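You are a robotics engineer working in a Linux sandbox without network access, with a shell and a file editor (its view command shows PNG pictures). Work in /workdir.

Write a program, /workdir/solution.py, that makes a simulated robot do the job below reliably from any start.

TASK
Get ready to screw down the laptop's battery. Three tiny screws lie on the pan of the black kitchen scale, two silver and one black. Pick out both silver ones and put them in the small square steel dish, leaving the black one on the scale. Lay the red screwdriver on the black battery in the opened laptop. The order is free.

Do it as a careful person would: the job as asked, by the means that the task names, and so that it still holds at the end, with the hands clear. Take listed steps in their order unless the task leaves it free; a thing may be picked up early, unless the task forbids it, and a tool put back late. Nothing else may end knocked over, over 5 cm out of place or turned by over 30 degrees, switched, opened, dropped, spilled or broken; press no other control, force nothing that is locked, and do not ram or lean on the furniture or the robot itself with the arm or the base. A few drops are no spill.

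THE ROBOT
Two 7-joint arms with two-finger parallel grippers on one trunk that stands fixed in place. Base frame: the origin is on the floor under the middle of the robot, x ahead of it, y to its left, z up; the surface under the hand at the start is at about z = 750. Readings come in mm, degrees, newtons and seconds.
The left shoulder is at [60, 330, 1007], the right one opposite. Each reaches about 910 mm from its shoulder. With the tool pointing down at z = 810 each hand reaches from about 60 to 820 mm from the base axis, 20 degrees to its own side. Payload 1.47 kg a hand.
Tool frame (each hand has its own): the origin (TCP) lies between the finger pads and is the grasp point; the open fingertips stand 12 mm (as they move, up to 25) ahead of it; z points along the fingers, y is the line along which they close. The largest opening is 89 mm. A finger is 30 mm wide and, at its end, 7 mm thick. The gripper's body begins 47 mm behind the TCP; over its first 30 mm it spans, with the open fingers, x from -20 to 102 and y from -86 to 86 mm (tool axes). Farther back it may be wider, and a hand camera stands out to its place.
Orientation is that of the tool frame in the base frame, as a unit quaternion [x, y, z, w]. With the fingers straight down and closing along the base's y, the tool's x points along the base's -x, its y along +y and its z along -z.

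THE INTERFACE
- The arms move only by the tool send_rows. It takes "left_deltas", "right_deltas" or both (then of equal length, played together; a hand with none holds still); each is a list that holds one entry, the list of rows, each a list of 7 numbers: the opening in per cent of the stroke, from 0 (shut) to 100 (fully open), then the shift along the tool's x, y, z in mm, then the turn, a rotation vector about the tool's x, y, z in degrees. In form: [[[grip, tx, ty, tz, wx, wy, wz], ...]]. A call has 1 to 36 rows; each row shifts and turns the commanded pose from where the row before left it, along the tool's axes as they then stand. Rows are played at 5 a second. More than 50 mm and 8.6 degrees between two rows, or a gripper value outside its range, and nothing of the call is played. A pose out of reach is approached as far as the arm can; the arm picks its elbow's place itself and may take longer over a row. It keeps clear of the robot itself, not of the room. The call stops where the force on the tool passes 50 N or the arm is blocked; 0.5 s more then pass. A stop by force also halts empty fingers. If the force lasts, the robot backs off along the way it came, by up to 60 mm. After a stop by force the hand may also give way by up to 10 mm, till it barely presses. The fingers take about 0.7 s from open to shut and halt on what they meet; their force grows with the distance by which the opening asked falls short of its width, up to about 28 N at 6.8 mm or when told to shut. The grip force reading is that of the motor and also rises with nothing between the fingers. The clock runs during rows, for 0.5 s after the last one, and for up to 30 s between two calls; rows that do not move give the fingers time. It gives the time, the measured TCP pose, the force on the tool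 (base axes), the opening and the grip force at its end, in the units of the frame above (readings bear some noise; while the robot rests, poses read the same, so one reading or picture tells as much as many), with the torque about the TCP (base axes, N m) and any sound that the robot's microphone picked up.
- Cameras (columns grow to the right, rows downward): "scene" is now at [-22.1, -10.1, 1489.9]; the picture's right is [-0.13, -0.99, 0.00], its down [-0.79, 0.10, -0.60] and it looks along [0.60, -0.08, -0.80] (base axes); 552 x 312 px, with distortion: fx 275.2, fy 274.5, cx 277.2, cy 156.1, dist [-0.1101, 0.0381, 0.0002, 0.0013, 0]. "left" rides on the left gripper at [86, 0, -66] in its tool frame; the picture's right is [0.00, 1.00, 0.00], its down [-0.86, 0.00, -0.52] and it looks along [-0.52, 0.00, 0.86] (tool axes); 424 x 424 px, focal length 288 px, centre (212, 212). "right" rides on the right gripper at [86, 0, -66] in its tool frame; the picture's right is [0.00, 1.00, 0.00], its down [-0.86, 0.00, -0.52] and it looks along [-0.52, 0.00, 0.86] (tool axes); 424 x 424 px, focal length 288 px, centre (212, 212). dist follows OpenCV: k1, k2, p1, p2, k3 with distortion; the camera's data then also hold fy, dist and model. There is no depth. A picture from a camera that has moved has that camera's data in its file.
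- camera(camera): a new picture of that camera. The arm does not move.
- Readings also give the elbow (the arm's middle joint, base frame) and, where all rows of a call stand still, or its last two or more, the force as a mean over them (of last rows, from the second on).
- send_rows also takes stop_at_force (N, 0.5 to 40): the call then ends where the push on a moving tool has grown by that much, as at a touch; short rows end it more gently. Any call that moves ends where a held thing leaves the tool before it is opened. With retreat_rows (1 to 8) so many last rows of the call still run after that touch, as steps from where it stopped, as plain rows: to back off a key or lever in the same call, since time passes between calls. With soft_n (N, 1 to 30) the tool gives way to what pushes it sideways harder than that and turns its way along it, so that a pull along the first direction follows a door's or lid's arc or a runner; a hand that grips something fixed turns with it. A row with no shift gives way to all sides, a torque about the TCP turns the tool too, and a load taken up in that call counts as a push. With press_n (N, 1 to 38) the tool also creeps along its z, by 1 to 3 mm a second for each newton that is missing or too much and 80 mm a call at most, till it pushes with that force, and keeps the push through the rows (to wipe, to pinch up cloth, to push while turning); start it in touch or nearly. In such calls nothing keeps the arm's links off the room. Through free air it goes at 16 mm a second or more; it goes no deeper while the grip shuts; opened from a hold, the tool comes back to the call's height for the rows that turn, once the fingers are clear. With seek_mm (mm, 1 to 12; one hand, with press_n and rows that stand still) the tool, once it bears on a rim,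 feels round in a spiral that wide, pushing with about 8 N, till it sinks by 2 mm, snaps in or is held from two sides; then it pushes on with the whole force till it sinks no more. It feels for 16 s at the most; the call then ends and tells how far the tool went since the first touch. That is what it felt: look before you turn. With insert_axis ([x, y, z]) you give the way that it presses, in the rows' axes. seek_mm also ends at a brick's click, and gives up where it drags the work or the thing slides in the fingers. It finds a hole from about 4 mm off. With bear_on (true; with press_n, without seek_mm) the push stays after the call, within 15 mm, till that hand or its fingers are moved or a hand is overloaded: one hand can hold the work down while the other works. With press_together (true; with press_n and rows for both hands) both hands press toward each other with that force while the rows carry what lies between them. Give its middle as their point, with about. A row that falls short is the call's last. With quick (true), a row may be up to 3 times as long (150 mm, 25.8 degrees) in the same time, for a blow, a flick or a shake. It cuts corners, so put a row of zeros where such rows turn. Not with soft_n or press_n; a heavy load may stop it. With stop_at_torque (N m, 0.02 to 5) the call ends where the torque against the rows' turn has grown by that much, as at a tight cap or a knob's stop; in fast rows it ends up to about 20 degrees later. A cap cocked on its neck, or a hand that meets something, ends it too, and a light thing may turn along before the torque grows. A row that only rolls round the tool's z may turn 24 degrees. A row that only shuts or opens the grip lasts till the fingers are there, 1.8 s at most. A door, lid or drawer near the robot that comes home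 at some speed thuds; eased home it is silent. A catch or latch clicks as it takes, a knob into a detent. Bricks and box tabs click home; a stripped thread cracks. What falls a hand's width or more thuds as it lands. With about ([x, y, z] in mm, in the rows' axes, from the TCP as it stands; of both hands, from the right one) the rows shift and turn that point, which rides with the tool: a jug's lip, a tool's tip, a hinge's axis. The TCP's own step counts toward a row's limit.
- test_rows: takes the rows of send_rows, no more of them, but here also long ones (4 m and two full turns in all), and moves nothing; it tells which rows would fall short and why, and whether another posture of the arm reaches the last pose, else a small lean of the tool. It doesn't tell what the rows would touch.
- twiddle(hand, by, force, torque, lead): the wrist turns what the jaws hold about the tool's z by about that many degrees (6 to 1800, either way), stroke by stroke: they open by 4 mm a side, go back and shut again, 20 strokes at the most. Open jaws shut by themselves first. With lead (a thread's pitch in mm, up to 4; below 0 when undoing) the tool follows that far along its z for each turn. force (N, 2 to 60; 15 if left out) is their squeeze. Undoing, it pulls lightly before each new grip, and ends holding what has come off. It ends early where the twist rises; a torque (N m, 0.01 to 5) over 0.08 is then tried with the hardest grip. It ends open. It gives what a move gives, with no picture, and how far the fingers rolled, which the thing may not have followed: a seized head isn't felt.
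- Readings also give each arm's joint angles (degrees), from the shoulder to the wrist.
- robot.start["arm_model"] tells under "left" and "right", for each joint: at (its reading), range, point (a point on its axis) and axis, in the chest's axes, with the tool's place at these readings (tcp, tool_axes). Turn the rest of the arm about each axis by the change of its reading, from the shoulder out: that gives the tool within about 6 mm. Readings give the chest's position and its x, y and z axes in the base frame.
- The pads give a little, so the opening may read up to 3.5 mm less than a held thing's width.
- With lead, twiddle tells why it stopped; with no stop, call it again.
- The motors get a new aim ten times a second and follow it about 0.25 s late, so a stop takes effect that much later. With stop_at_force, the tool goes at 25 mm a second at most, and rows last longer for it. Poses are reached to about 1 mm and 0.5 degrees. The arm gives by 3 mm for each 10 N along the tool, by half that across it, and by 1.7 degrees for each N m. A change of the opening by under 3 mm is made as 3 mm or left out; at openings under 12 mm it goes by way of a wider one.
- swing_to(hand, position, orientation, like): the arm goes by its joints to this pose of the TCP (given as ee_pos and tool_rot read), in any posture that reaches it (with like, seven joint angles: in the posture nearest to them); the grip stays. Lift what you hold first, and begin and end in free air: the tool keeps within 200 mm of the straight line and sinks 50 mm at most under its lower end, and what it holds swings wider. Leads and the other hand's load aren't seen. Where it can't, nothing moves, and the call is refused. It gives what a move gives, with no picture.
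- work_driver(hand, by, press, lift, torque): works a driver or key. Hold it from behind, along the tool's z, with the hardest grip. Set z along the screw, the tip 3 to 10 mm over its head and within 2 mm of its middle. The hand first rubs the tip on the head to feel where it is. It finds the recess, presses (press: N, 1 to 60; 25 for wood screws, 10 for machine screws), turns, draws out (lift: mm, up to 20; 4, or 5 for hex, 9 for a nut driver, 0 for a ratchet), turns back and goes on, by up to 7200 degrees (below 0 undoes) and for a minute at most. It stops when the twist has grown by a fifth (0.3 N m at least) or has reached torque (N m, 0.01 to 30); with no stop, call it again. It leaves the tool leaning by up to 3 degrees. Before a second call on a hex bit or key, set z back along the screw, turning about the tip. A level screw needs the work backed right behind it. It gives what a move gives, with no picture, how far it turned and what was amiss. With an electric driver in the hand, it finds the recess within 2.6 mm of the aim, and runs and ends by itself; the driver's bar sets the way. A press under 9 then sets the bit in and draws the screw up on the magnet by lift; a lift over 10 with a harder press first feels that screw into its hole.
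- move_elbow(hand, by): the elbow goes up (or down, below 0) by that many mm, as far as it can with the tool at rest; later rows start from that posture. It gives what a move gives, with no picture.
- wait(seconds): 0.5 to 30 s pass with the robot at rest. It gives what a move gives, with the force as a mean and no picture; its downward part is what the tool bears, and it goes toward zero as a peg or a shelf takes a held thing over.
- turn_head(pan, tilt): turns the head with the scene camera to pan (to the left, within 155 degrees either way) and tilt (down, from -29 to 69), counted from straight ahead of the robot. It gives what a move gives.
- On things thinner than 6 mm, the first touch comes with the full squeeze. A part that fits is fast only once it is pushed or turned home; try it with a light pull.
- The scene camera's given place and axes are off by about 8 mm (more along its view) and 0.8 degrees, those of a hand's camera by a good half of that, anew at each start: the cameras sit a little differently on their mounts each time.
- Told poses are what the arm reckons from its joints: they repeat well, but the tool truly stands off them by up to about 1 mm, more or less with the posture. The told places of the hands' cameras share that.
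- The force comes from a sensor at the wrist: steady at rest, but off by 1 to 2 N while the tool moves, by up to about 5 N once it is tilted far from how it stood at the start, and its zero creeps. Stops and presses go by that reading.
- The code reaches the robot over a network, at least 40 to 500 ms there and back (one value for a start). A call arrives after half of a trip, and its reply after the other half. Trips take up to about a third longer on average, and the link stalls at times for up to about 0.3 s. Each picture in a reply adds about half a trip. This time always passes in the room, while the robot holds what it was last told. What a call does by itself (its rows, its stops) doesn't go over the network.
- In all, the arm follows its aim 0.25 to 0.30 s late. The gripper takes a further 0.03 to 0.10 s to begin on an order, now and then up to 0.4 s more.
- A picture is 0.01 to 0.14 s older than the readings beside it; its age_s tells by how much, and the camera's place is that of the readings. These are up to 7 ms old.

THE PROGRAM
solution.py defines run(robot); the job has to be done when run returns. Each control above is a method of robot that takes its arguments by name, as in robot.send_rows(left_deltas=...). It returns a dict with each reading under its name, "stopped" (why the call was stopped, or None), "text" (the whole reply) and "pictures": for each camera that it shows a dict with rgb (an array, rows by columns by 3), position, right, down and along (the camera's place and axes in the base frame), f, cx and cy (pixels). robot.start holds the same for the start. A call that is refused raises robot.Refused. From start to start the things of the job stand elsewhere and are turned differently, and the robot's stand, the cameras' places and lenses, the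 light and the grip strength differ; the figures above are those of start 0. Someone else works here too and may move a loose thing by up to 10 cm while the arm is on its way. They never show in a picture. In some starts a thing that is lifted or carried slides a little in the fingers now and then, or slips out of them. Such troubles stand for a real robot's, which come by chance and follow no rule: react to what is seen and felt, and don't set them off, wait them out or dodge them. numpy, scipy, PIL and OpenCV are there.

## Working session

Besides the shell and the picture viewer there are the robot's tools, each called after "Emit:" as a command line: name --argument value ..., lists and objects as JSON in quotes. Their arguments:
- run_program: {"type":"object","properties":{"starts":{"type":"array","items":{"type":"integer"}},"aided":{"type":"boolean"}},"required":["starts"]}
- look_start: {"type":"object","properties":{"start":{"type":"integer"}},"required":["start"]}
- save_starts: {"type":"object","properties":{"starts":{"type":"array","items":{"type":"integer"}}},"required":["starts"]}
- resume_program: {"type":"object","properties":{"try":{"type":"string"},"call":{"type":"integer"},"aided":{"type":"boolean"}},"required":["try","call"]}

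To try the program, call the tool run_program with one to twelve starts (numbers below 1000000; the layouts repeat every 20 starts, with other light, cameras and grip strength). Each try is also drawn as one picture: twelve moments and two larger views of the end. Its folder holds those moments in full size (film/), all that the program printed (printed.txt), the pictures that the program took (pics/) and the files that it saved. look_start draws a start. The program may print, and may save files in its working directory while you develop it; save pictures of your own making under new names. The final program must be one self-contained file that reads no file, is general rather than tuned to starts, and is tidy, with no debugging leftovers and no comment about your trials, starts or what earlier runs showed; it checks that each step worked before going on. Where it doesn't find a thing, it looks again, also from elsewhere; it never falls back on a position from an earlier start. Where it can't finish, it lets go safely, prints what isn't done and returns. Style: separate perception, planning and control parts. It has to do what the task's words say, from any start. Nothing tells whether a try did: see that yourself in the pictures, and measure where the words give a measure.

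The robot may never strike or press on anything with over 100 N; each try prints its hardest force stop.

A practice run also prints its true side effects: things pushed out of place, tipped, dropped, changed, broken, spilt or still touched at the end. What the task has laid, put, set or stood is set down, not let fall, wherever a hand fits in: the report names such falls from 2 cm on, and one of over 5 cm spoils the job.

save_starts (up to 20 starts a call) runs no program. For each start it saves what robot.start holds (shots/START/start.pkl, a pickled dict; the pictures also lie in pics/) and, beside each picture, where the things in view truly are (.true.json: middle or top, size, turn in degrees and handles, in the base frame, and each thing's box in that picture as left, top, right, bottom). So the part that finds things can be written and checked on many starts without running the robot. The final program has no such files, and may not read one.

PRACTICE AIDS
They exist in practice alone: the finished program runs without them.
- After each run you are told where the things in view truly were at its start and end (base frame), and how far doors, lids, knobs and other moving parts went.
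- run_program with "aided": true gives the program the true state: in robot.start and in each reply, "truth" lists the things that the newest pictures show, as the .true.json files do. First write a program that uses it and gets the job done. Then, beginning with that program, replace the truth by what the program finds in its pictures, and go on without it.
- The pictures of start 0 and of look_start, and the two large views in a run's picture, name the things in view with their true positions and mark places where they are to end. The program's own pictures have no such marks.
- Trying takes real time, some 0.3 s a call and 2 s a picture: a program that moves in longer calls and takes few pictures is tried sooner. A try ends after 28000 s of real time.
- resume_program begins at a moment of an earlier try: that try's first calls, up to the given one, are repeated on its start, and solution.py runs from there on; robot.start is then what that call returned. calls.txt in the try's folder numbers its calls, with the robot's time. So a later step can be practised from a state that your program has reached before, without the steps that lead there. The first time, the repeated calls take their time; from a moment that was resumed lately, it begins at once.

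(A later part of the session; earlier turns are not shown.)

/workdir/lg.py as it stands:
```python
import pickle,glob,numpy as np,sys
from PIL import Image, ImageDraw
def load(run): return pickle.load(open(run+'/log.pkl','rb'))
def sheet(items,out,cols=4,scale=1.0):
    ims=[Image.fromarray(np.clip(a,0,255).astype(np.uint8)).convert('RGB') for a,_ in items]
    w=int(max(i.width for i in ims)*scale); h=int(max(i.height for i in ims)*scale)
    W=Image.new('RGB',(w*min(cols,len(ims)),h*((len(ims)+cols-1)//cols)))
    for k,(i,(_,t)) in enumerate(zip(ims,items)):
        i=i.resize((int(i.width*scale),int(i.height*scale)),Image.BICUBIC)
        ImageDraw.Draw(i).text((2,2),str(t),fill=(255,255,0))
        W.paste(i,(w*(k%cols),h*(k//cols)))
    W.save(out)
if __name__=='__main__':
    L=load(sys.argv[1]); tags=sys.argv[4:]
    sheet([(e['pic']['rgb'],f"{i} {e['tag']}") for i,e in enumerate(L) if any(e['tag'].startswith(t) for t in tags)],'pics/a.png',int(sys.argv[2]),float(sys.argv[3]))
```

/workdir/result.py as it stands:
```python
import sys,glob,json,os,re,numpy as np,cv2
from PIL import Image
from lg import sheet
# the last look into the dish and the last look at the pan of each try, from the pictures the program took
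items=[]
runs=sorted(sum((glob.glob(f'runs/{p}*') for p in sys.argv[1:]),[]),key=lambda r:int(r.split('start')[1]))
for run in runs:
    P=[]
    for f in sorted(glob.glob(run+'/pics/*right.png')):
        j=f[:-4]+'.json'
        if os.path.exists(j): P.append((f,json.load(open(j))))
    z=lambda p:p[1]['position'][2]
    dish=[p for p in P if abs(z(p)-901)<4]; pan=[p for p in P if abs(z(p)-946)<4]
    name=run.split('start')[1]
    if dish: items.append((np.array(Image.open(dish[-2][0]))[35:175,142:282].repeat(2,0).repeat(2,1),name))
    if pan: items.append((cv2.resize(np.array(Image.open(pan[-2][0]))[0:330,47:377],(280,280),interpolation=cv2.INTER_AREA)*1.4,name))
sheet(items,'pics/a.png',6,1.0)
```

View /workdir/pics/a.png

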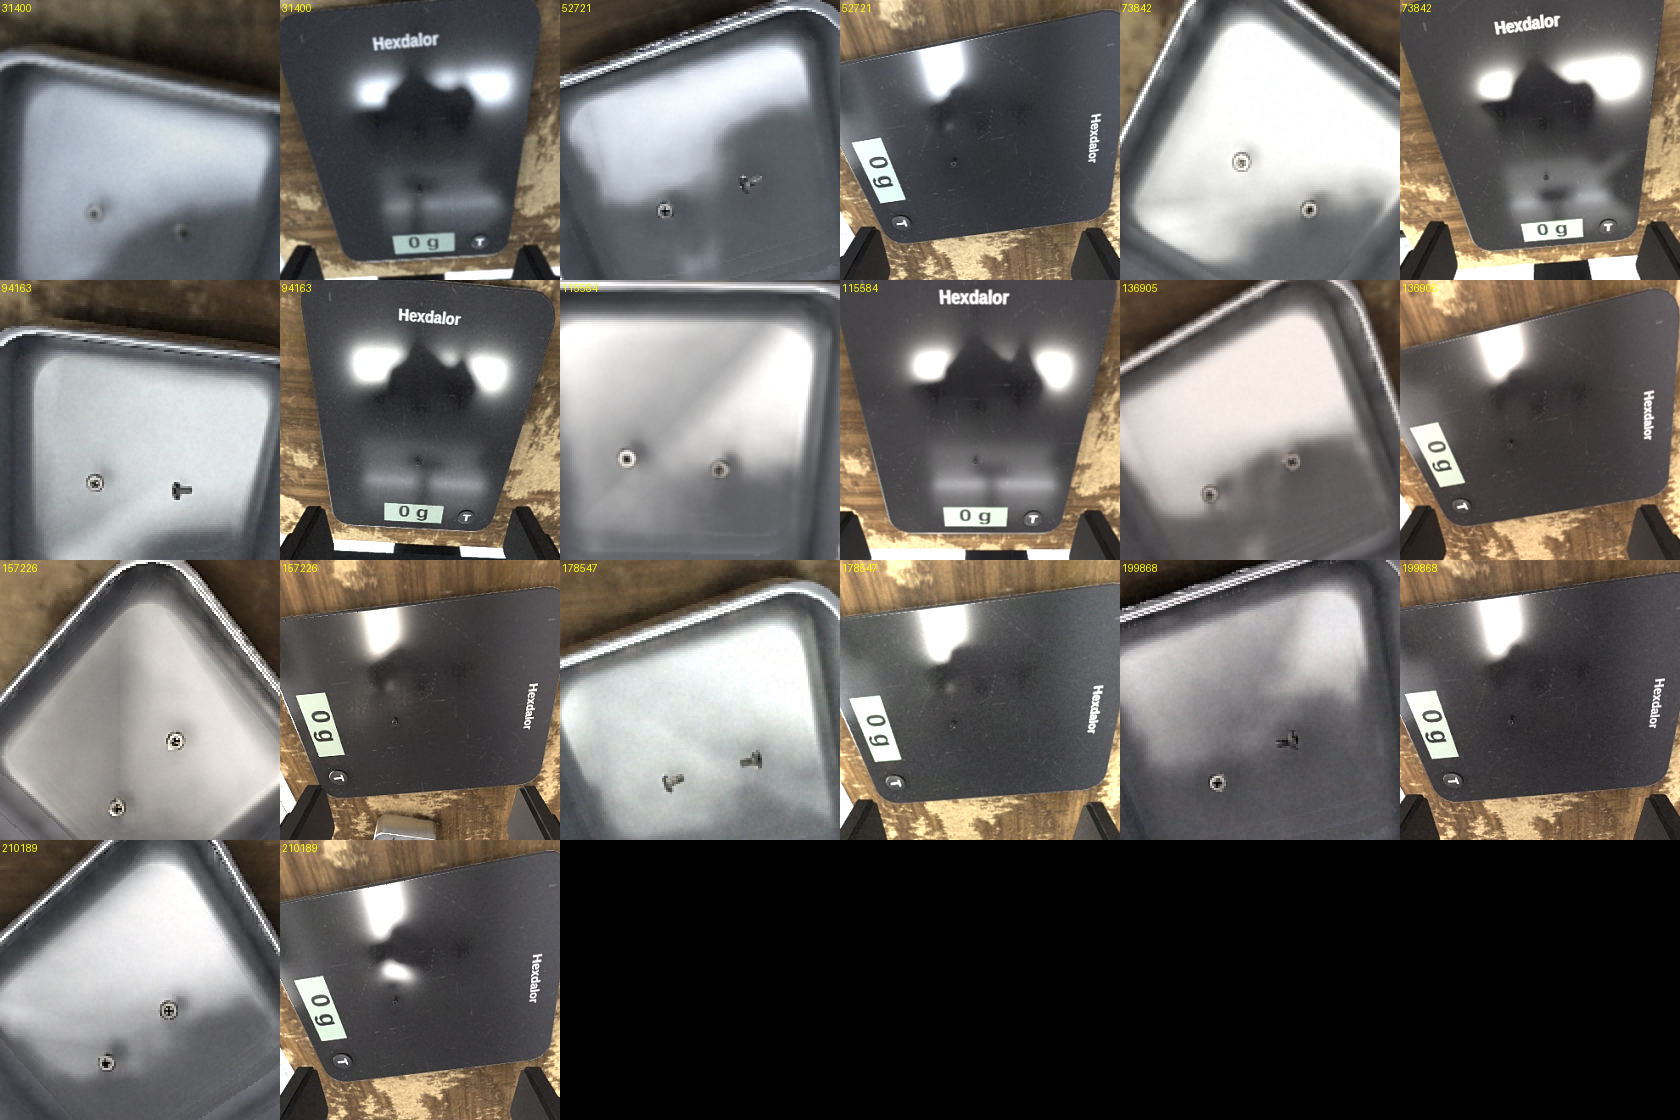

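Emit:
run_program --starts '[321410,342731,363852,384173,405594,426915,447236,468557,489878,500199]'

```text
start 321410: the program ran to its end; ended at 252 s after 170 calls; force stops 0; side effects: none; picture: runs/022_start321410/film.png
truly, at the start (base frame, mm): steel screw dish middle [494.0, -241.0, 765.0], turned -2.0 degrees; red precision screwdriver middle [725.0, 174.0, 762.0], turned -94.0 degrees; fitted laptop battery middle [805.0, 69.0, 764.0], turned -94.0 degrees; kitchen scale tare button middle [444.0, -55.0, 769.0], slid to -0.0 (shut 0.0, open 2.0); kitchen scale middle [530.0, 0.0, 759.0], turned -90.0 degrees
truly, at the end (base frame, mm): steel screw dish middle [494.0, -241.0, 765.0], turned -2.0 degrees; red precision screwdriver middle [801.0, 86.0, 777.0], turned -94.0 degrees; fitted laptop battery middle [805.0, 69.0, 764.0], turned -94.0 degrees; screw box lid middle [765.0, 495.0, 855.0], turned to 125.6 degrees (shut 0.0, open 185.0); odd black screw middle [508.0, 0.0, 771.0], turned -90.0 degrees
truly, parts that move: kitchen scale tare button slides from 0 (shut) to 2 (open) mm: -0 at the start, -0 to -0 on the way, -0 at the end; red screwdriver's swivel cap turns from 0 (shut) to 360 (open) degrees: -0 at the start, -0 to -0 on the way, -0 at the end; laptop screen turns from 0 (shut) to 130 (open) degrees: -0 at the start, -0 to -0 on the way, -0 at the end; right laptop fan turns from 0 (shut) to 360 (open) degrees: 0 at the start, 0 to 0 on the way, 0 at the end; left laptop fan turns from 0 (shut) to 360 (open) degrees: 0 at the start, 0 to 0 on the way, 0 at the end; screw box lid turns from 0 (shut) to 185 (open) degrees: 125.6 at the start, 125.6 to 125.6 on the way, 125.6 at the end; top tower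 drawer slides from 0 (shut) to 105 (open) mm: 0 at the start, 0 to 0 on the way, 0 at the end; fourth tower drawer slides from 0 (shut) to 105 (open) mm: 0 at the start, 0 to 0 on the way, 0 at the end
Done: lay the red screwdriver on the battery
Done: put both silver screws in the dish

start 342731: the program ran to its end; ended at 316 s after 189 calls; force stops 0; side effects: none; picture: runs/022_start342731/film.png
truly, at the start (base frame, mm): steel screw dish middle [387.0, -224.0, 765.0], turned -174.0 degrees; red precision screwdriver middle [675.0, 224.0, 762.0], turned -94.0 degrees; fitted laptop battery middle [755.0, 119.0, 764.0], turned -94.0 degrees; kitchen scale tare button middle [394.0, -5.0, 769.0], slid to -0.0 (shut 0.0, open 2.0); kitchen scale middle [480.0, 50.0, 759.0], turned -90.0 degrees; red screwdriver's swivel cap middle [670.0, 149.0, 762.0], turned to -0.0 degrees (shut 0.0, open 360.0)
truly, at the end (base frame, mm): steel screw dish middle [387.0, -224.0, 765.0], turned -174.0 degrees; red precision screwdriver middle [750.0, 134.0, 777.0], turned -94.0 degrees; fitted laptop battery middle [755.0, 119.0, 764.0], turned -94.0 degrees; kitchen scale middle [480.0, 50.0, 759.0], turned -90.0 degrees; screw box lid middle [715.0, 545.0, 855.0], turned to 125.6 degrees (shut 0.0, open 185.0); laptop bottom cover middle [709.0, -357.0, 752.0], turned -95.0 degrees; kitchen scale tare button middle [394.0, -5.0, 769.0], slid to -0.0 (shut 0.0, open 2.0)
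truly, parts that move: kitchen scale tare button slides from 0 (shut) to 2 (open) mm: -0 at the start, -0 to -0 on the way, -0 at the end; red screwdriver's swivel cap turns from 0 (shut) to 360 (open) degrees: -0 at the start, -0 to -0 on the way, -0 at the end; laptop screen turns from 0 (shut) to 130 (open) degrees: -0 at the start, -0 to -0 on the way, -0 at the end; right laptop fan turns from 0 (shut) to 360 (open) degrees: 0 at the start, 0 to 0 on the way, -0 at the end; orange screwdriver's swivel cap turns from 0 (shut) to 360 (open) degrees: 0 at the start, 0 to 0 on the way, 0 at the end; left laptop fan turns from 0 (shut) to 360 (open) degrees: 0 at the start, 0 to 0 on the way, -0 at the end; middle tower drawer slides from 0 (shut) to 105 (open) mm: 0 at the start, 0 to 0 on the way, 0 at the end; second tower drawer slides from 0 (shut) to 105 (open) mm: 0 at the start, 0 to 0 on the way, 0 at the end
Done: lay the red screwdriver on the battery
Done: put both silver screws in the dish

start 363852: the program ran to its end; ended at 257 s after 172 calls; force stops 0; side effects: none; picture: runs/022_start363852/film.png
truly, at the start (base frame, mm): steel screw dish middle [532.0, -187.0, 765.0], turned 26.0 degrees; red precision screwdriver middle [625.0, 174.0, 762.0], turned -94.0 degrees; fitted laptop battery middle [705.0, 69.0, 764.0], turned -94.0 degrees; kitchen scale tare button middle [344.0, -55.0, 769.0], slid to -0.0 (shut 0.0, open 2.0); kitchen scale middle [430.0, 0.0, 759.0], turned -90.0 degrees; red screwdriver's swivel cap middle [620.0, 99.0, 762.0], turned to -0.0 degrees (shut 0.0, open 360.0); screw box lid middle [665.0, 495.0, 855.0], turned to 125.6 degrees (shut 0.0, open 185.0); compartment screw box middle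 [700.0, 351.0, 767.0], turned -76.0 degrees; large hinge plate middle [676.0, 403.0, 754.0], turned -73.0 degrees; port board middle [672.0, 420.0, 755.0], turned 25.0 degrees
truly, at the end (base frame, mm): steel screw dish middle [532.0, -187.0, 765.0], turned 26.0 degrees; red precision screwdriver middle [697.0, 84.0, 777.0], turned -94.0 degrees; fitted laptop battery middle [705.0, 69.0, 764.0], turned -94.0 degrees; screw box lid middle [665.0, 495.0, 855.0], turned to 125.6 degrees (shut 0.0, open 185.0); laptop bottom cover middle [660.0, -407.0, 752.0], turned -95.0 degrees; compartment screw box middle [700.0, 351.0, 767.0], turned -76.0 degrees; kitchen scale middle [430.0, 0.0, 759.0], turned -90.0 degrees
truly, parts that move: kitchen scale tare button slides from 0 (shut) to 2 (open) mm: -0 at the start, -0 to -0 on the way, -0 at the end; red screwdriver's swivel cap turns from 0 (shut) to 360 (open) degrees: -0 at the start, -0 to -0 on the way, -0 at the end; screw box lid turns from 0 (shut) to 185 (open) degrees: 125.6 at the start, 125.6 to 125.6 on the way, 125.6 at the end; laptop screen turns from 0 (shut) to 130 (open) degrees: -0 at the start, -0 to -0 on the way, -0 at the end; right laptop fan turns from 0 (shut) to 360 (open) degrees: 0 at the start, 0 to 0 on the way, 0 at the end; left laptop fan turns from 0 (shut) to 360 (open) degrees: 0 at the start, 0 to 0 on the way, 0 at the end; top tower drawer slides from 0 (shut) to 105 (open) mm: 0 at the start, 0 to 0 on the way, 0 at the end; fourth tower drawer slides from 0 (shut) to 105 (open) mm: 0 at the start, 0 to 0 on the way, 0 at the end
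Done: lay the red screwdriver on the battery
Done: put both silver screws in the dish

start 384173: the program ran to its end; ended at 290 s after 186 calls; force stops 0; side effects: none; picture: runs/022_start384173/film.png
truly, at the start (base frame, mm): steel screw dish middle [439.0, -353.0, 765.0], turned 79.0 degrees; red precision screwdriver middle [675.0, 174.0, 762.0], turned -94.0 degrees; fitted laptop battery middle [755.0, 69.0, 764.0], turned -94.0 degrees; kitchen scale tare button middle [394.0, -55.0, 769.0], slid to -0.0 (shut 0.0, open 2.0); kitchen scale middle [480.0, 0.0, 759.0], turned -90.0 degrees; red screwdriver's swivel cap middle [670.0, 99.0, 762.0], turned to -0.0 degrees (shut 0.0, open 360.0)
truly, at the end (base frame, mm): steel screw dish middle [476.0, -263.0, 765.0], turned 76.0 degrees; red precision screwdriver middle [750.0, 85.0, 777.0], turned -95.0 degrees; fitted laptop battery middle [755.0, 69.0, 764.0], turned -94.0 degrees; screw box lid middle [715.0, 495.0, 855.0], turned to 125.6 degrees (shut 0.0, open 185.0); laptop bottom cover middle [709.0, -407.0, 752.0], turned -95.0 degrees; kitchen scale middle [480.0, 0.0, 759.0], turned -90.0 degrees
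truly, parts that move: kitchen scale tare button slides from 0 (shut) to 2 (open) mm: -0 at the start, -0 to -0 on the way, -0 at the end; red screwdriver's swivel cap turns from 0 (shut) to 360 (open) degrees: -0 at the start, -0 to -0 on the way, 0 at the end; laptop screen turns from 0 (shut) to 130 (open) degrees: -0 at the start, -0 to -0 on the way, -0 at the end; right laptop fan turns from 0 (shut) to 360 (open) degrees: 0 at the start, 0 to 0 on the way, -0 at the end; left laptop fan turns from 0 (shut) to 360 (open) degrees: 0 at the start, 0 to 0 on the way, -0 at the end; top tower drawer slides from 0 (shut) to 105 (open) mm: 0 at the start, 0 to 0 on the way, 0 at the end; fourth tower drawer slides from 0 (shut) to 105 (open) mm: 0 at the start, 0 to 0 on the way, 0 at the end; screw box lid turns from 0 (shut) to 185 (open) degrees: 125.6 at the start, 125.6 to 125.6 on the way, 125.6 at the end
Done: lay the red screwdriver on the battery
Done: put both silver screws in the dish

start 405594: the program ran to its end; ended at 295 s after 204 calls; force stops 0; side effects: none; picture: runs/022_start405594/film.png
truly, at the start (base frame, mm): steel screw dish middle [371.0, -157.0, 765.0], turned 171.0 degrees; red precision screwdriver middle [675.0, 174.0, 762.0], turned -94.0 degrees; fitted laptop battery middle [755.0, 69.0, 764.0], turned -94.0 degrees; kitchen scale tare button middle [394.0, -55.0, 769.0], slid to -0.0 (shut 0.0, open 2.0); red screwdriver's swivel cap middle [670.0, 99.0, 762.0], turned to -0.0 degrees (shut 0.0, open 360.0); kitchen scale middle [480.0, 0.0, 759.0], turned -90.0 degrees; screw box lid middle [715.0, 495.0, 855.0], turned to 125.6 degrees (shut 0.0, open 185.0); compartment screw box middle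 [751.0, 351.0, 767.0], turned -76.0 degrees; large hinge plate middle [726.0, 403.0, 754.0], turned -73.0 degrees; port board middle [722.0, 420.0, 755.0], turned 25.0 degrees; port board middle [744.0, 410.0, 754.0], turned 7.0 degrees; small coin cell middle [742.0, 424.0, 754.0], turned -76.0 degrees; large coin cell middle [772.0, 404.0, 754.0], turned -75.0 degrees; dark-wired power jack middle [774.0, 423.0, 756.0], turned 14.0 degrees; pink-wired power jack middle [774.0, 433.0, 756.0], turned -1.0 degrees; top tower drawer middle [903.0, 322.0, 970.0], slid to 0.0 (shut 0.0, open 105.0)
truly, at the end (base frame, mm): steel screw dish middle [371.0, -157.0, 765.0], turned 171.0 degrees; red precision screwdriver middle [750.0, 87.0, 777.0], turned -94.0 degrees; fitted laptop battery middle [755.0, 69.0, 764.0], turned -94.0 degrees; screw box lid middle [715.0, 495.0, 855.0], turned to 125.6 degrees (shut 0.0, open 185.0); laptop bottom cover middle [709.0, -407.0, 752.0], turned -95.0 degrees; kitchen scale middle [480.0, 0.0, 759.0], turned -90.0 degrees
truly, parts that move: kitchen scale tare button slides from 0 (shut) to 2 (open) mm: -0 at the start, -0 to -0 on the way, -0 at the end; red screwdriver's swivel cap turns from 0 (shut) to 360 (open) degrees: -0 at the start, -0 to -0 on the way, 0 at the end; screw box lid turns from 0 (shut) to 185 (open) degrees: 125.6 at the start, 125.6 to 125.6 on the way, 125.6 at the end; top tower drawer slides from 0 (shut) to 105 (open) mm: 0 at the start, 0 to 0 on the way, 0 at the end; laptop screen turns from 0 (shut) to 130 (open) degrees: -0 at the start, -0 to -0 on the way, -0 at the end; right laptop fan turns from 0 (shut) to 360 (open) degrees: 0 at the start, 0 to 0 on the way, -0 at the end; left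 laptop fan turns from 0 (shut) to 360 (open) degrees: 0 at the start, 0 to 0 on the way, -0 at the end; fourth tower drawer slides from 0 (shut) to 105 (open) mm: 0 at the start, 0 to 0 on the way, 0 at the end
Done: lay the red screwdriver on the battery
Done: put both silver screws in the dish

start 426915: the program ran to its end; ended at 249 s after 173 calls; force stops 0; side effects: none; picture: runs/022_start426915/film.png
truly, at the start (base frame, mm): steel screw dish middle [537.0, -279.0, 765.0], turned 14.0 degrees; red precision screwdriver middle [675.0, 224.0, 762.0], turned -94.0 degrees; fitted laptop battery middle [755.0, 119.0, 764.0], turned -94.0 degrees; kitchen scale tare button middle [394.0, -5.0, 769.0], slid to -0.0 (shut 0.0, open 2.0); kitchen scale middle [480.0, 50.0, 759.0], turned -90.0 degrees; red screwdriver's swivel cap middle [670.0, 149.0, 762.0], turned to -0.0 degrees (shut 0.0, open 360.0)
truly, at the end (base frame, mm): steel screw dish middle [537.0, -279.0, 765.0], turned 14.0 degrees; red precision screwdriver middle [750.0, 134.0, 777.0], turned -94.0 degrees; fitted laptop battery middle [755.0, 119.0, 764.0], turned -94.0 degrees; kitchen scale middle [480.0, 50.0, 759.0], turned -90.0 degrees; screw box lid middle [715.0, 545.0, 855.0], turned to 125.6 degrees (shut 0.0, open 185.0); laptop bottom cover middle [709.0, -357.0, 752.0], turned -95.0 degrees
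truly, parts that move: kitchen scale tare button slides from 0 (shut) to 2 (open) mm: -0 at the start, -0 to -0 on the way, -0 at the end; red screwdriver's swivel cap turns from 0 (shut) to 360 (open) degrees: -0 at the start, -0 to -0 on the way, 0 at the end; laptop screen turns from 0 (shut) to 130 (open) degrees: -0 at the start, -0 to -0 on the way, -0 at the end; right laptop fan turns from 0 (shut) to 360 (open) degrees: 0 at the start, 0 to 0 on the way, -0 at the end; orange screwdriver's swivel cap turns from 0 (shut) to 360 (open) degrees: 0 at the start, 0 to 0 on the way, 0 at the end; left laptop fan turns from 0 (shut) to 360 (open) degrees: 0 at the start, 0 to 0 on the way, -0 at the end; top tower drawer slides from 0 (shut) to 105 (open) mm: 0 at the start, 0 to 0 on the way, 0 at the end; fourth tower drawer slides from 0 (shut) to 105 (open) mm: 0 at the start, 0 to 0 on the way, 0 at the end
Done: lay the red screwdriver on the battery
Done: put both silver screws in the dish

start 447236: the program ran to its end; ended at 285 s after 175 calls; force stops 0; side effects: none; picture: runs/022_start447236/film.png
truly, at the start (base frame, mm): steel screw dish middle [372.0, -338.0, 765.0], turned -167.0 degrees; red precision screwdriver middle [625.0, 174.0, 762.0], turned -94.0 degrees; fitted laptop battery middle [705.0, 69.0, 764.0], turned -94.0 degrees; kitchen scale middle [430.0, 0.0, 759.0], turned -90.0 degrees; red screwdriver's swivel cap middle [620.0, 99.0, 762.0], turned to -0.0 degrees (shut 0.0, open 360.0); kitchen scale tare button middle [344.0, -55.0, 769.0], slid to -0.0 (shut 0.0, open 2.0); laptop screen middle [758.0, 79.0, 754.0], turned to -0.0 degrees (shut 0.0, open 130.0); opened laptop middle [758.0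, 79.0, 762.0], turned -94.0 degrees; compartment screw box middle [701.0, 351.0, 767.0], turned -76.0 degrees; woven work mat middle [757.0, 23.0, 751.0], turned -90.0 degrees; foil-wrapped SSD middle [764.0, -12.0, 764.0], turned -95.0 degrees; laptop bottom cover middle [659.0, -407.0, 752.0], turned -95.0 degrees
truly, at the end (base frame, mm): steel screw dish middle [372.0, -338.0, 765.0], turned -167.0 degrees; red precision screwdriver middle [698.0, 84.0, 777.0], turned -94.0 degrees; fitted laptop battery middle [705.0, 69.0, 764.0], turned -94.0 degrees; screw box lid middle [665.0, 495.0, 855.0], turned to 125.6 degrees (shut 0.0, open 185.0); kitchen scale tare button middle [344.0, -55.0, 769.0], slid to -0.0 (shut 0.0, open 2.0); laptop bottom cover middle [659.0, -407.0, 752.0], turned -95.0 degrees; compartment screw box middle [701.0, 351.0, 767.0], turned -76.0 degrees; kitchen scale middle [430.0, 0.0, 759.0], turned -90.0 degrees
truly, parts that move: red screwdriver's swivel cap turns from 0 (shut) to 360 (open) degrees: -0 at the start, -0 to -0 on the way, -0 at the end; kitchen scale tare button slides from 0 (shut) to 2 (open) mm: -0 at the start, -0 to -0 on the way, -0 at the end; laptop screen turns from 0 (shut) to 130 (open) degrees: -0 at the start, -0 to -0 on the way, -0 at the end; right laptop fan turns from 0 (shut) to 360 (open) degrees: 0 at the start, 0 to 0 on the way, -0 at the end; left laptop fan turns from 0 (shut) to 360 (open) degrees: 0 at the start, 0 to 0 on the way, -0 at the end; fourth tower drawer slides from 0 (shut) to 105 (open) mm: 0 at the start, 0 to 0 on the way, 0 at the end; orange screwdriver's swivel cap turns from 0 (shut) to 360 (open) degrees: 0 at the start, 0 to 0 on the way, -0 at the end; middle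 tower drawer slides from 0 (shut) to 105 (open) mm: 0 at the start, 0 to 0 on the way, 0 at the end
Done: lay the red screwdriver on the battery
Done: put both silver screws in the dish

start 468557: the program ran to its end; ended at 249 s after 171 calls; force stops 0; side effects: none; picture: runs/022_start468557/film.png
truly, at the start (base frame, mm): steel screw dish middle [524.0, -409.0, 765.0], turned -166.0 degrees; red precision screwdriver middle [675.0, 174.0, 762.0], turned -94.0 degrees; fitted laptop battery middle [755.0, 69.0, 764.0], turned -94.0 degrees; kitchen scale tare button middle [394.0, -55.0, 769.0], slid to -0.0 (shut 0.0, open 2.0); kitchen scale middle [480.0, 0.0, 759.0], turned -90.0 degrees; red screwdriver's swivel cap middle [670.0, 99.0, 762.0], turned to -0.0 degrees (shut 0.0, open 360.0)
truly, at the end (base frame, mm): steel screw dish middle [524.0, -409.0, 765.0], turned -166.0 degrees; red precision screwdriver middle [749.0, 85.0, 777.0], turned -94.0 degrees; fitted laptop battery middle [755.0, 69.0, 764.0], turned -94.0 degrees; kitchen scale tare button middle [394.0, -55.0, 769.0], slid to -0.0 (shut 0.0, open 2.0); screw box lid middle [715.0, 495.0, 855.0], turned to 125.6 degrees (shut 0.0, open 185.0); laptop bottom cover middle [709.0, -407.0, 752.0], turned -95.0 degrees; kitchen scale middle [480.0, 0.0, 759.0], turned -90.0 degrees
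truly, parts that move: kitchen scale tare button slides from 0 (shut) to 2 (open) mm: -0 at the start, -0 to -0 on the way, -0 at the end; red screwdriver's swivel cap turns from 0 (shut) to 360 (open) degrees: -0 at the start, -0 to 0.1 on the way, 0.1 at the end; laptop screen turns from 0 (shut) to 130 (open) degrees: -0 at the start, -0 to -0 on the way, -0 at the end; right laptop fan turns from 0 (shut) to 360 (open) degrees: 0 at the start, 0 to 0 on the way, 0 at the end; left laptop fan turns from 0 (shut) to 360 (open) degrees: 0 at the start, 0 to 0 on the way, 0 at the end; top tower drawer slides from 0 (shut) to 105 (open) mm: 0 at the start, 0 to 0 on the way, 0 at the end; fourth tower drawer slides from 0 (shut) to 105 (open) mm: 0 at the start, 0 to 0 on the way, 0 at the end; screw box lid turns from 0 (shut) to 185 (open) degrees: 125.6 at the start, 125.6 to 125.6 on the way, 125.6 at the end
Done: lay the red screwdriver on the battery
Done: put both silver screws in the dish

start 489878: the program ran to its end; ended at 254 s after 173 calls; force stops 0; side effects: none; picture: runs/022_start489878/film.png
truly, at the start (base frame, mm): steel screw dish middle [553.0, -276.0, 765.0], turned -77.0 degrees; red precision screwdriver middle [725.0, 174.0, 762.0], turned -94.0 degrees; fitted laptop battery middle [805.0, 69.0, 764.0], turned -94.0 degrees; kitchen scale middle [530.0, 0.0, 759.0], turned -90.0 degrees; red screwdriver's swivel cap middle [720.0, 99.0, 762.0], turned to -0.0 degrees (shut 0.0, open 360.0); kitchen scale tare button middle [444.0, -55.0, 769.0], slid to -0.0 (shut 0.0, open 2.0); compartment screw box middle [801.0, 351.0, 767.0], turned -76.0 degrees; screw box lid middle [765.0, 495.0, 855.0], turned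 to 125.6 degrees (shut 0.0, open 185.0)
truly, at the end (base frame, mm): steel screw dish middle [553.0, -276.0, 765.0], turned -77.0 degrees; red precision screwdriver middle [801.0, 85.0, 777.0], turned -94.0 degrees; fitted laptop battery middle [805.0, 69.0, 764.0], turned -94.0 degrees; kitchen scale tare button middle [444.0, -55.0, 769.0], slid to -0.0 (shut 0.0, open 2.0); screw box lid middle [765.0, 495.0, 855.0], turned to 125.6 degrees (shut 0.0, open 185.0); odd black screw middle [508.0, 0.0, 771.0], turned -90.0 degrees
truly, parts that move: red screwdriver's swivel cap turns from 0 (shut) to 360 (open) degrees: -0 at the start, -0 to -0 on the way, 0 at the end; kitchen scale tare button slides from 0 (shut) to 2 (open) mm: -0 at the start, -0 to -0 on the way, -0 at the end; screw box lid turns from 0 (shut) to 185 (open) degrees: 125.6 at the start, 125.6 to 125.6 on the way, 125.6 at the end; laptop screen turns from 0 (shut) to 130 (open) degrees: -0 at the start, -0 to -0 on the way, -0 at the end; right laptop fan turns from 0 (shut) to 360 (open) degrees: 0 at the start, 0 to 0 on the way, -0 at the end; left laptop fan turns from 0 (shut) to 360 (open) degrees: 0 at the start, 0 to 0 on the way, -0 at the end; top tower drawer slides from 0 (shut) to 105 (open) mm: 0 at the start, 0 to 0 on the way, 0 at the end; fourth tower drawer slides from 0 (shut) to 105 (open) mm: 0 at the start, 0 to 0 on the way, 0 at the end
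Done: lay the red screwdriver on the battery
Done: put both silver screws in the dish

start 500199: the program ran to its end; ended at 264 s after 174 calls; force stops 0; side effects: none; picture: runs/022_start500199/film.png
truly, at the start (base frame, mm): steel screw dish middle [403.0, -202.0, 765.0], turned 135.0 degrees; red precision screwdriver middle [675.0, 174.0, 762.0], turned -94.0 degrees; fitted laptop battery middle [755.0, 69.0, 764.0], turned -94.0 degrees; kitchen scale tare button middle [394.0, -55.0, 769.0], slid to -0.0 (shut 0.0, open 2.0); kitchen scale middle [480.0, 0.0, 759.0], turned -90.0 degrees; red screwdriver's swivel cap middle [670.0, 99.0, 762.0], turned to -0.0 degrees (shut 0.0, open 360.0); laptop bottom cover middle [709.0, -407.0, 752.0], turned -95.0 degrees
truly, at the end (base frame, mm): steel screw dish middle [403.0, -202.0, 765.0], turned 135.0 degrees; red precision screwdriver middle [749.0, 82.0, 777.0], turned -94.0 degrees; fitted laptop battery middle [755.0, 69.0, 764.0], turned -94.0 degrees; screw box lid middle [715.0, 495.0, 855.0], turned to 125.6 degrees (shut 0.0, open 185.0); laptop bottom cover middle [709.0, -407.0, 752.0], turned -95.0 degrees; kitchen scale middle [480.0, 0.0, 759.0], turned -90.0 degrees
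truly, parts that move: kitchen scale tare button slides from 0 (shut) to 2 (open) mm: -0 at the start, -0 to -0 on the way, -0 at the end; red screwdriver's swivel cap turns from 0 (shut) to 360 (open) degrees: -0 at the start, -0 to -0 on the way, -0 at the end; laptop screen turns from 0 (shut) to 130 (open) degrees: -0 at the start, -0 to -0 on the way, -0 at the end; right laptop fan turns from 0 (shut) to 360 (open) degrees: 0 at the start, 0 to 0 on the way, 0 at the end; left laptop fan turns from 0 (shut) to 360 (open) degrees: 0 at the start, 0 to 0 on the way, 0 at the end; orange screwdriver's swivel cap turns from 0 (shut) to 360 (open) degrees: 0 at the start, 0 to 0 on the way, 0 at the end; fourth tower drawer slides from 0 (shut) to 105 (open) mm: 0 at the start, 0 to 0 on the way, 0 at the end; screw box lid turns from 0 (shut) to 185 (open) degrees: 125.6 at the start, 125.6 to 125.6 on the way, 125.6 at the end
Done: lay the red screwdriver on the battery
Done: put both silver screws in the dish
```

```bash
cd /workdir && python result.py 022; cmp core.py solution.py && md5sum solution.py
```

```text
f2bd626aa63fe05d3bf2a9db5c464da4  solution.py
```

View /workdir/pics/a.png

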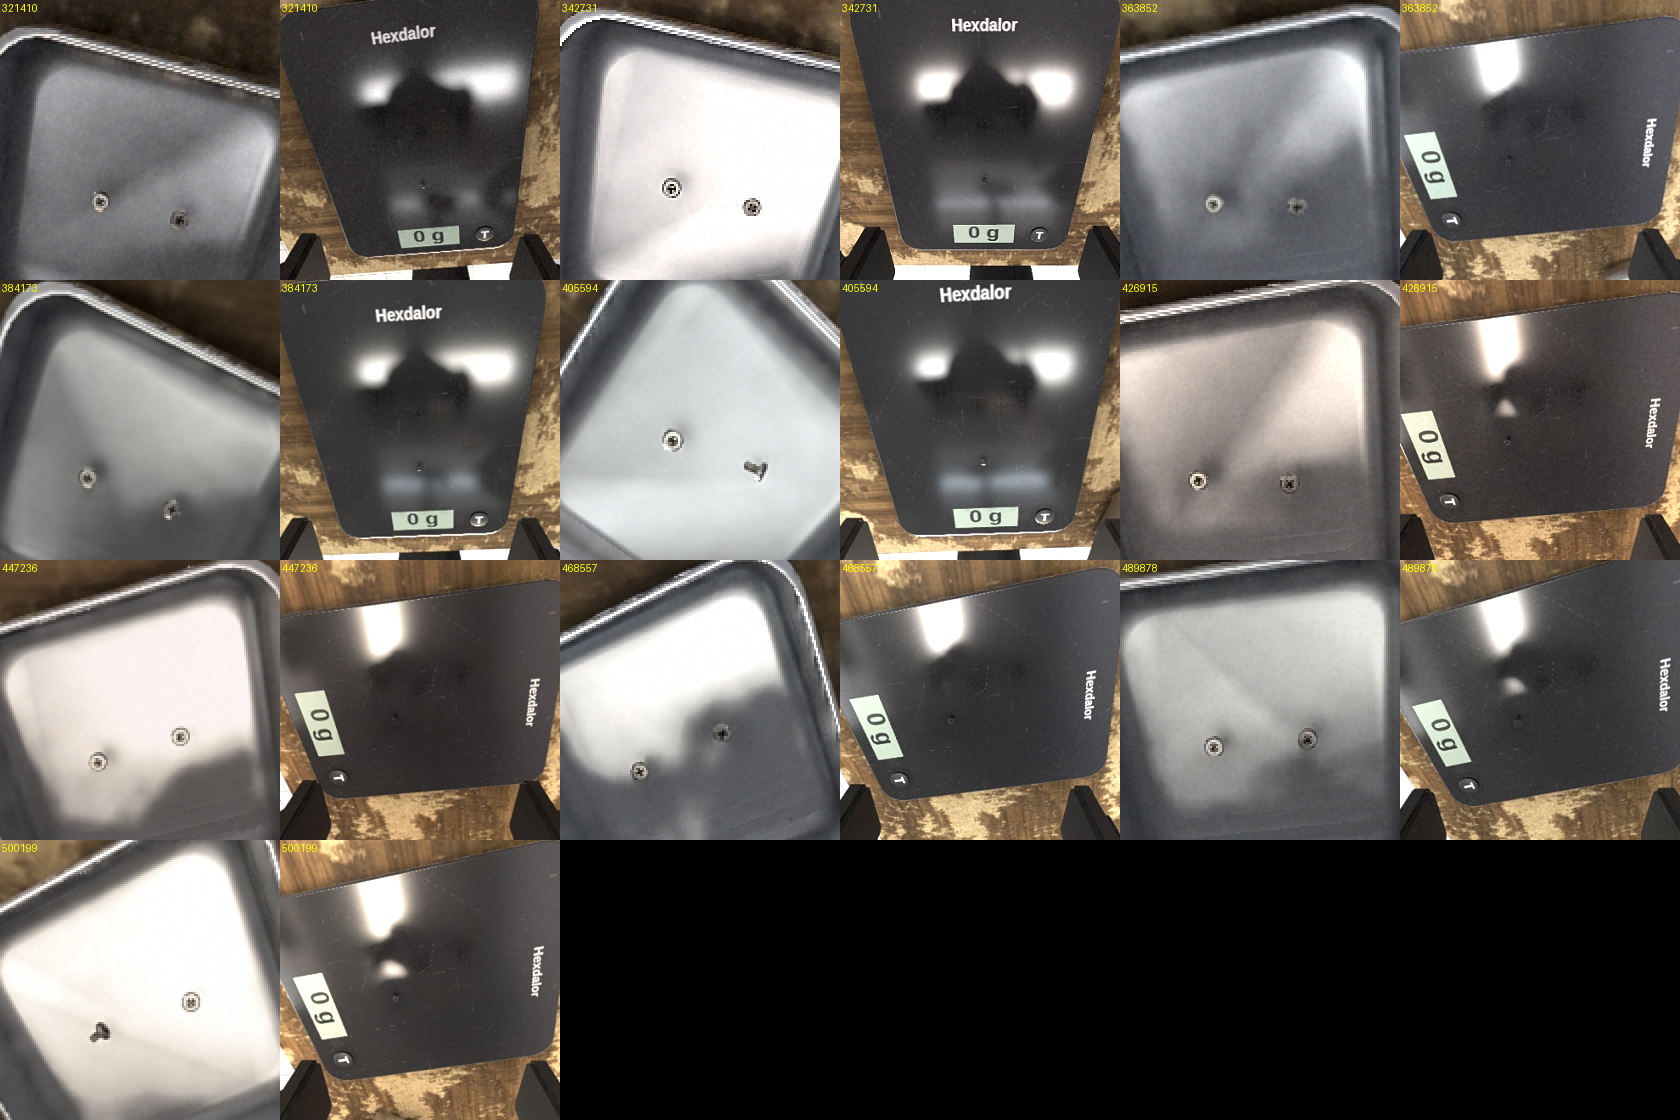

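View /workdir/runs/022_start384173/film.png

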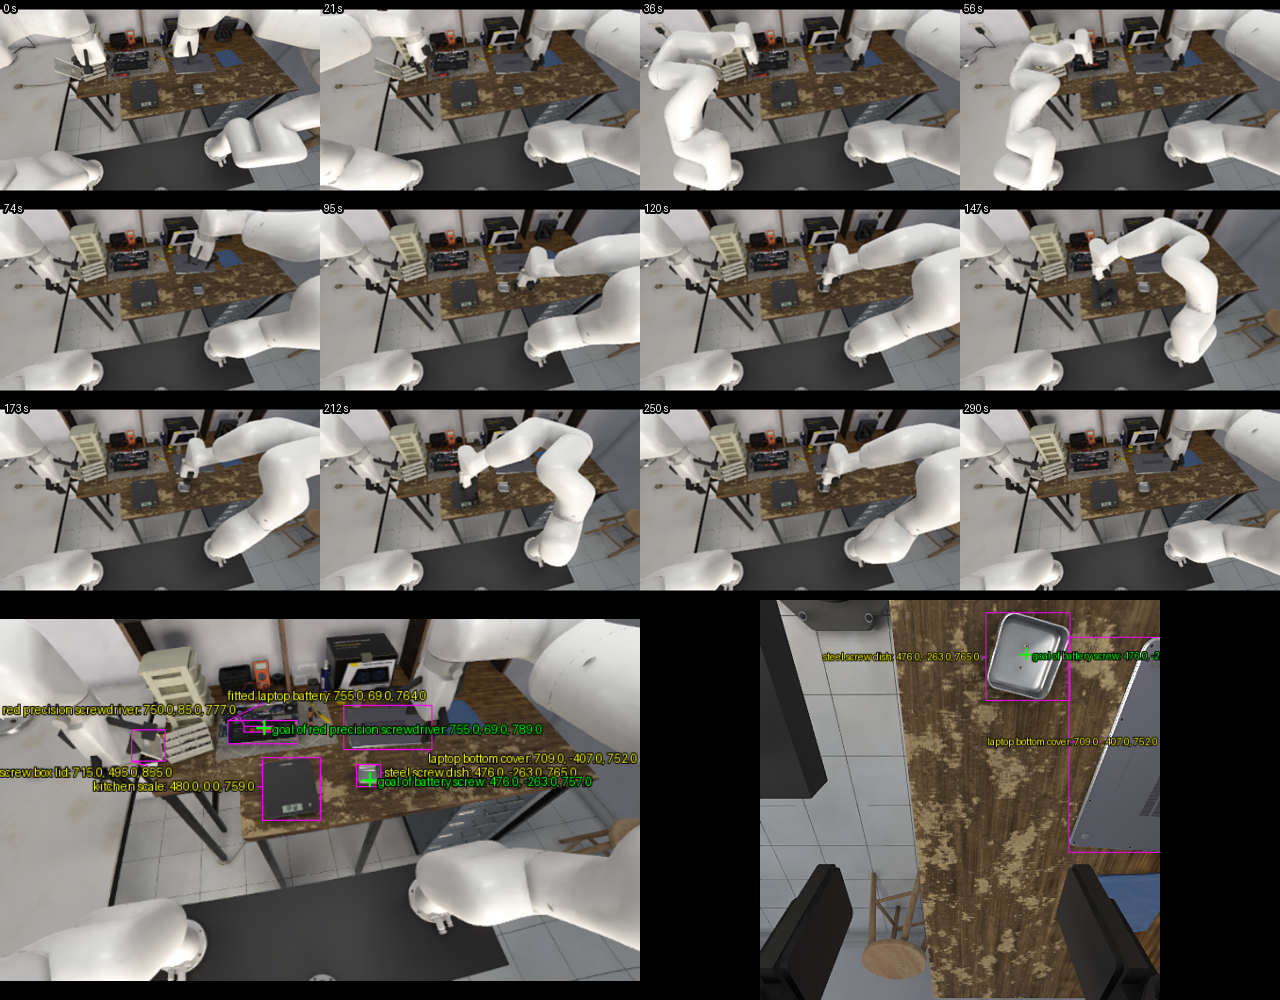

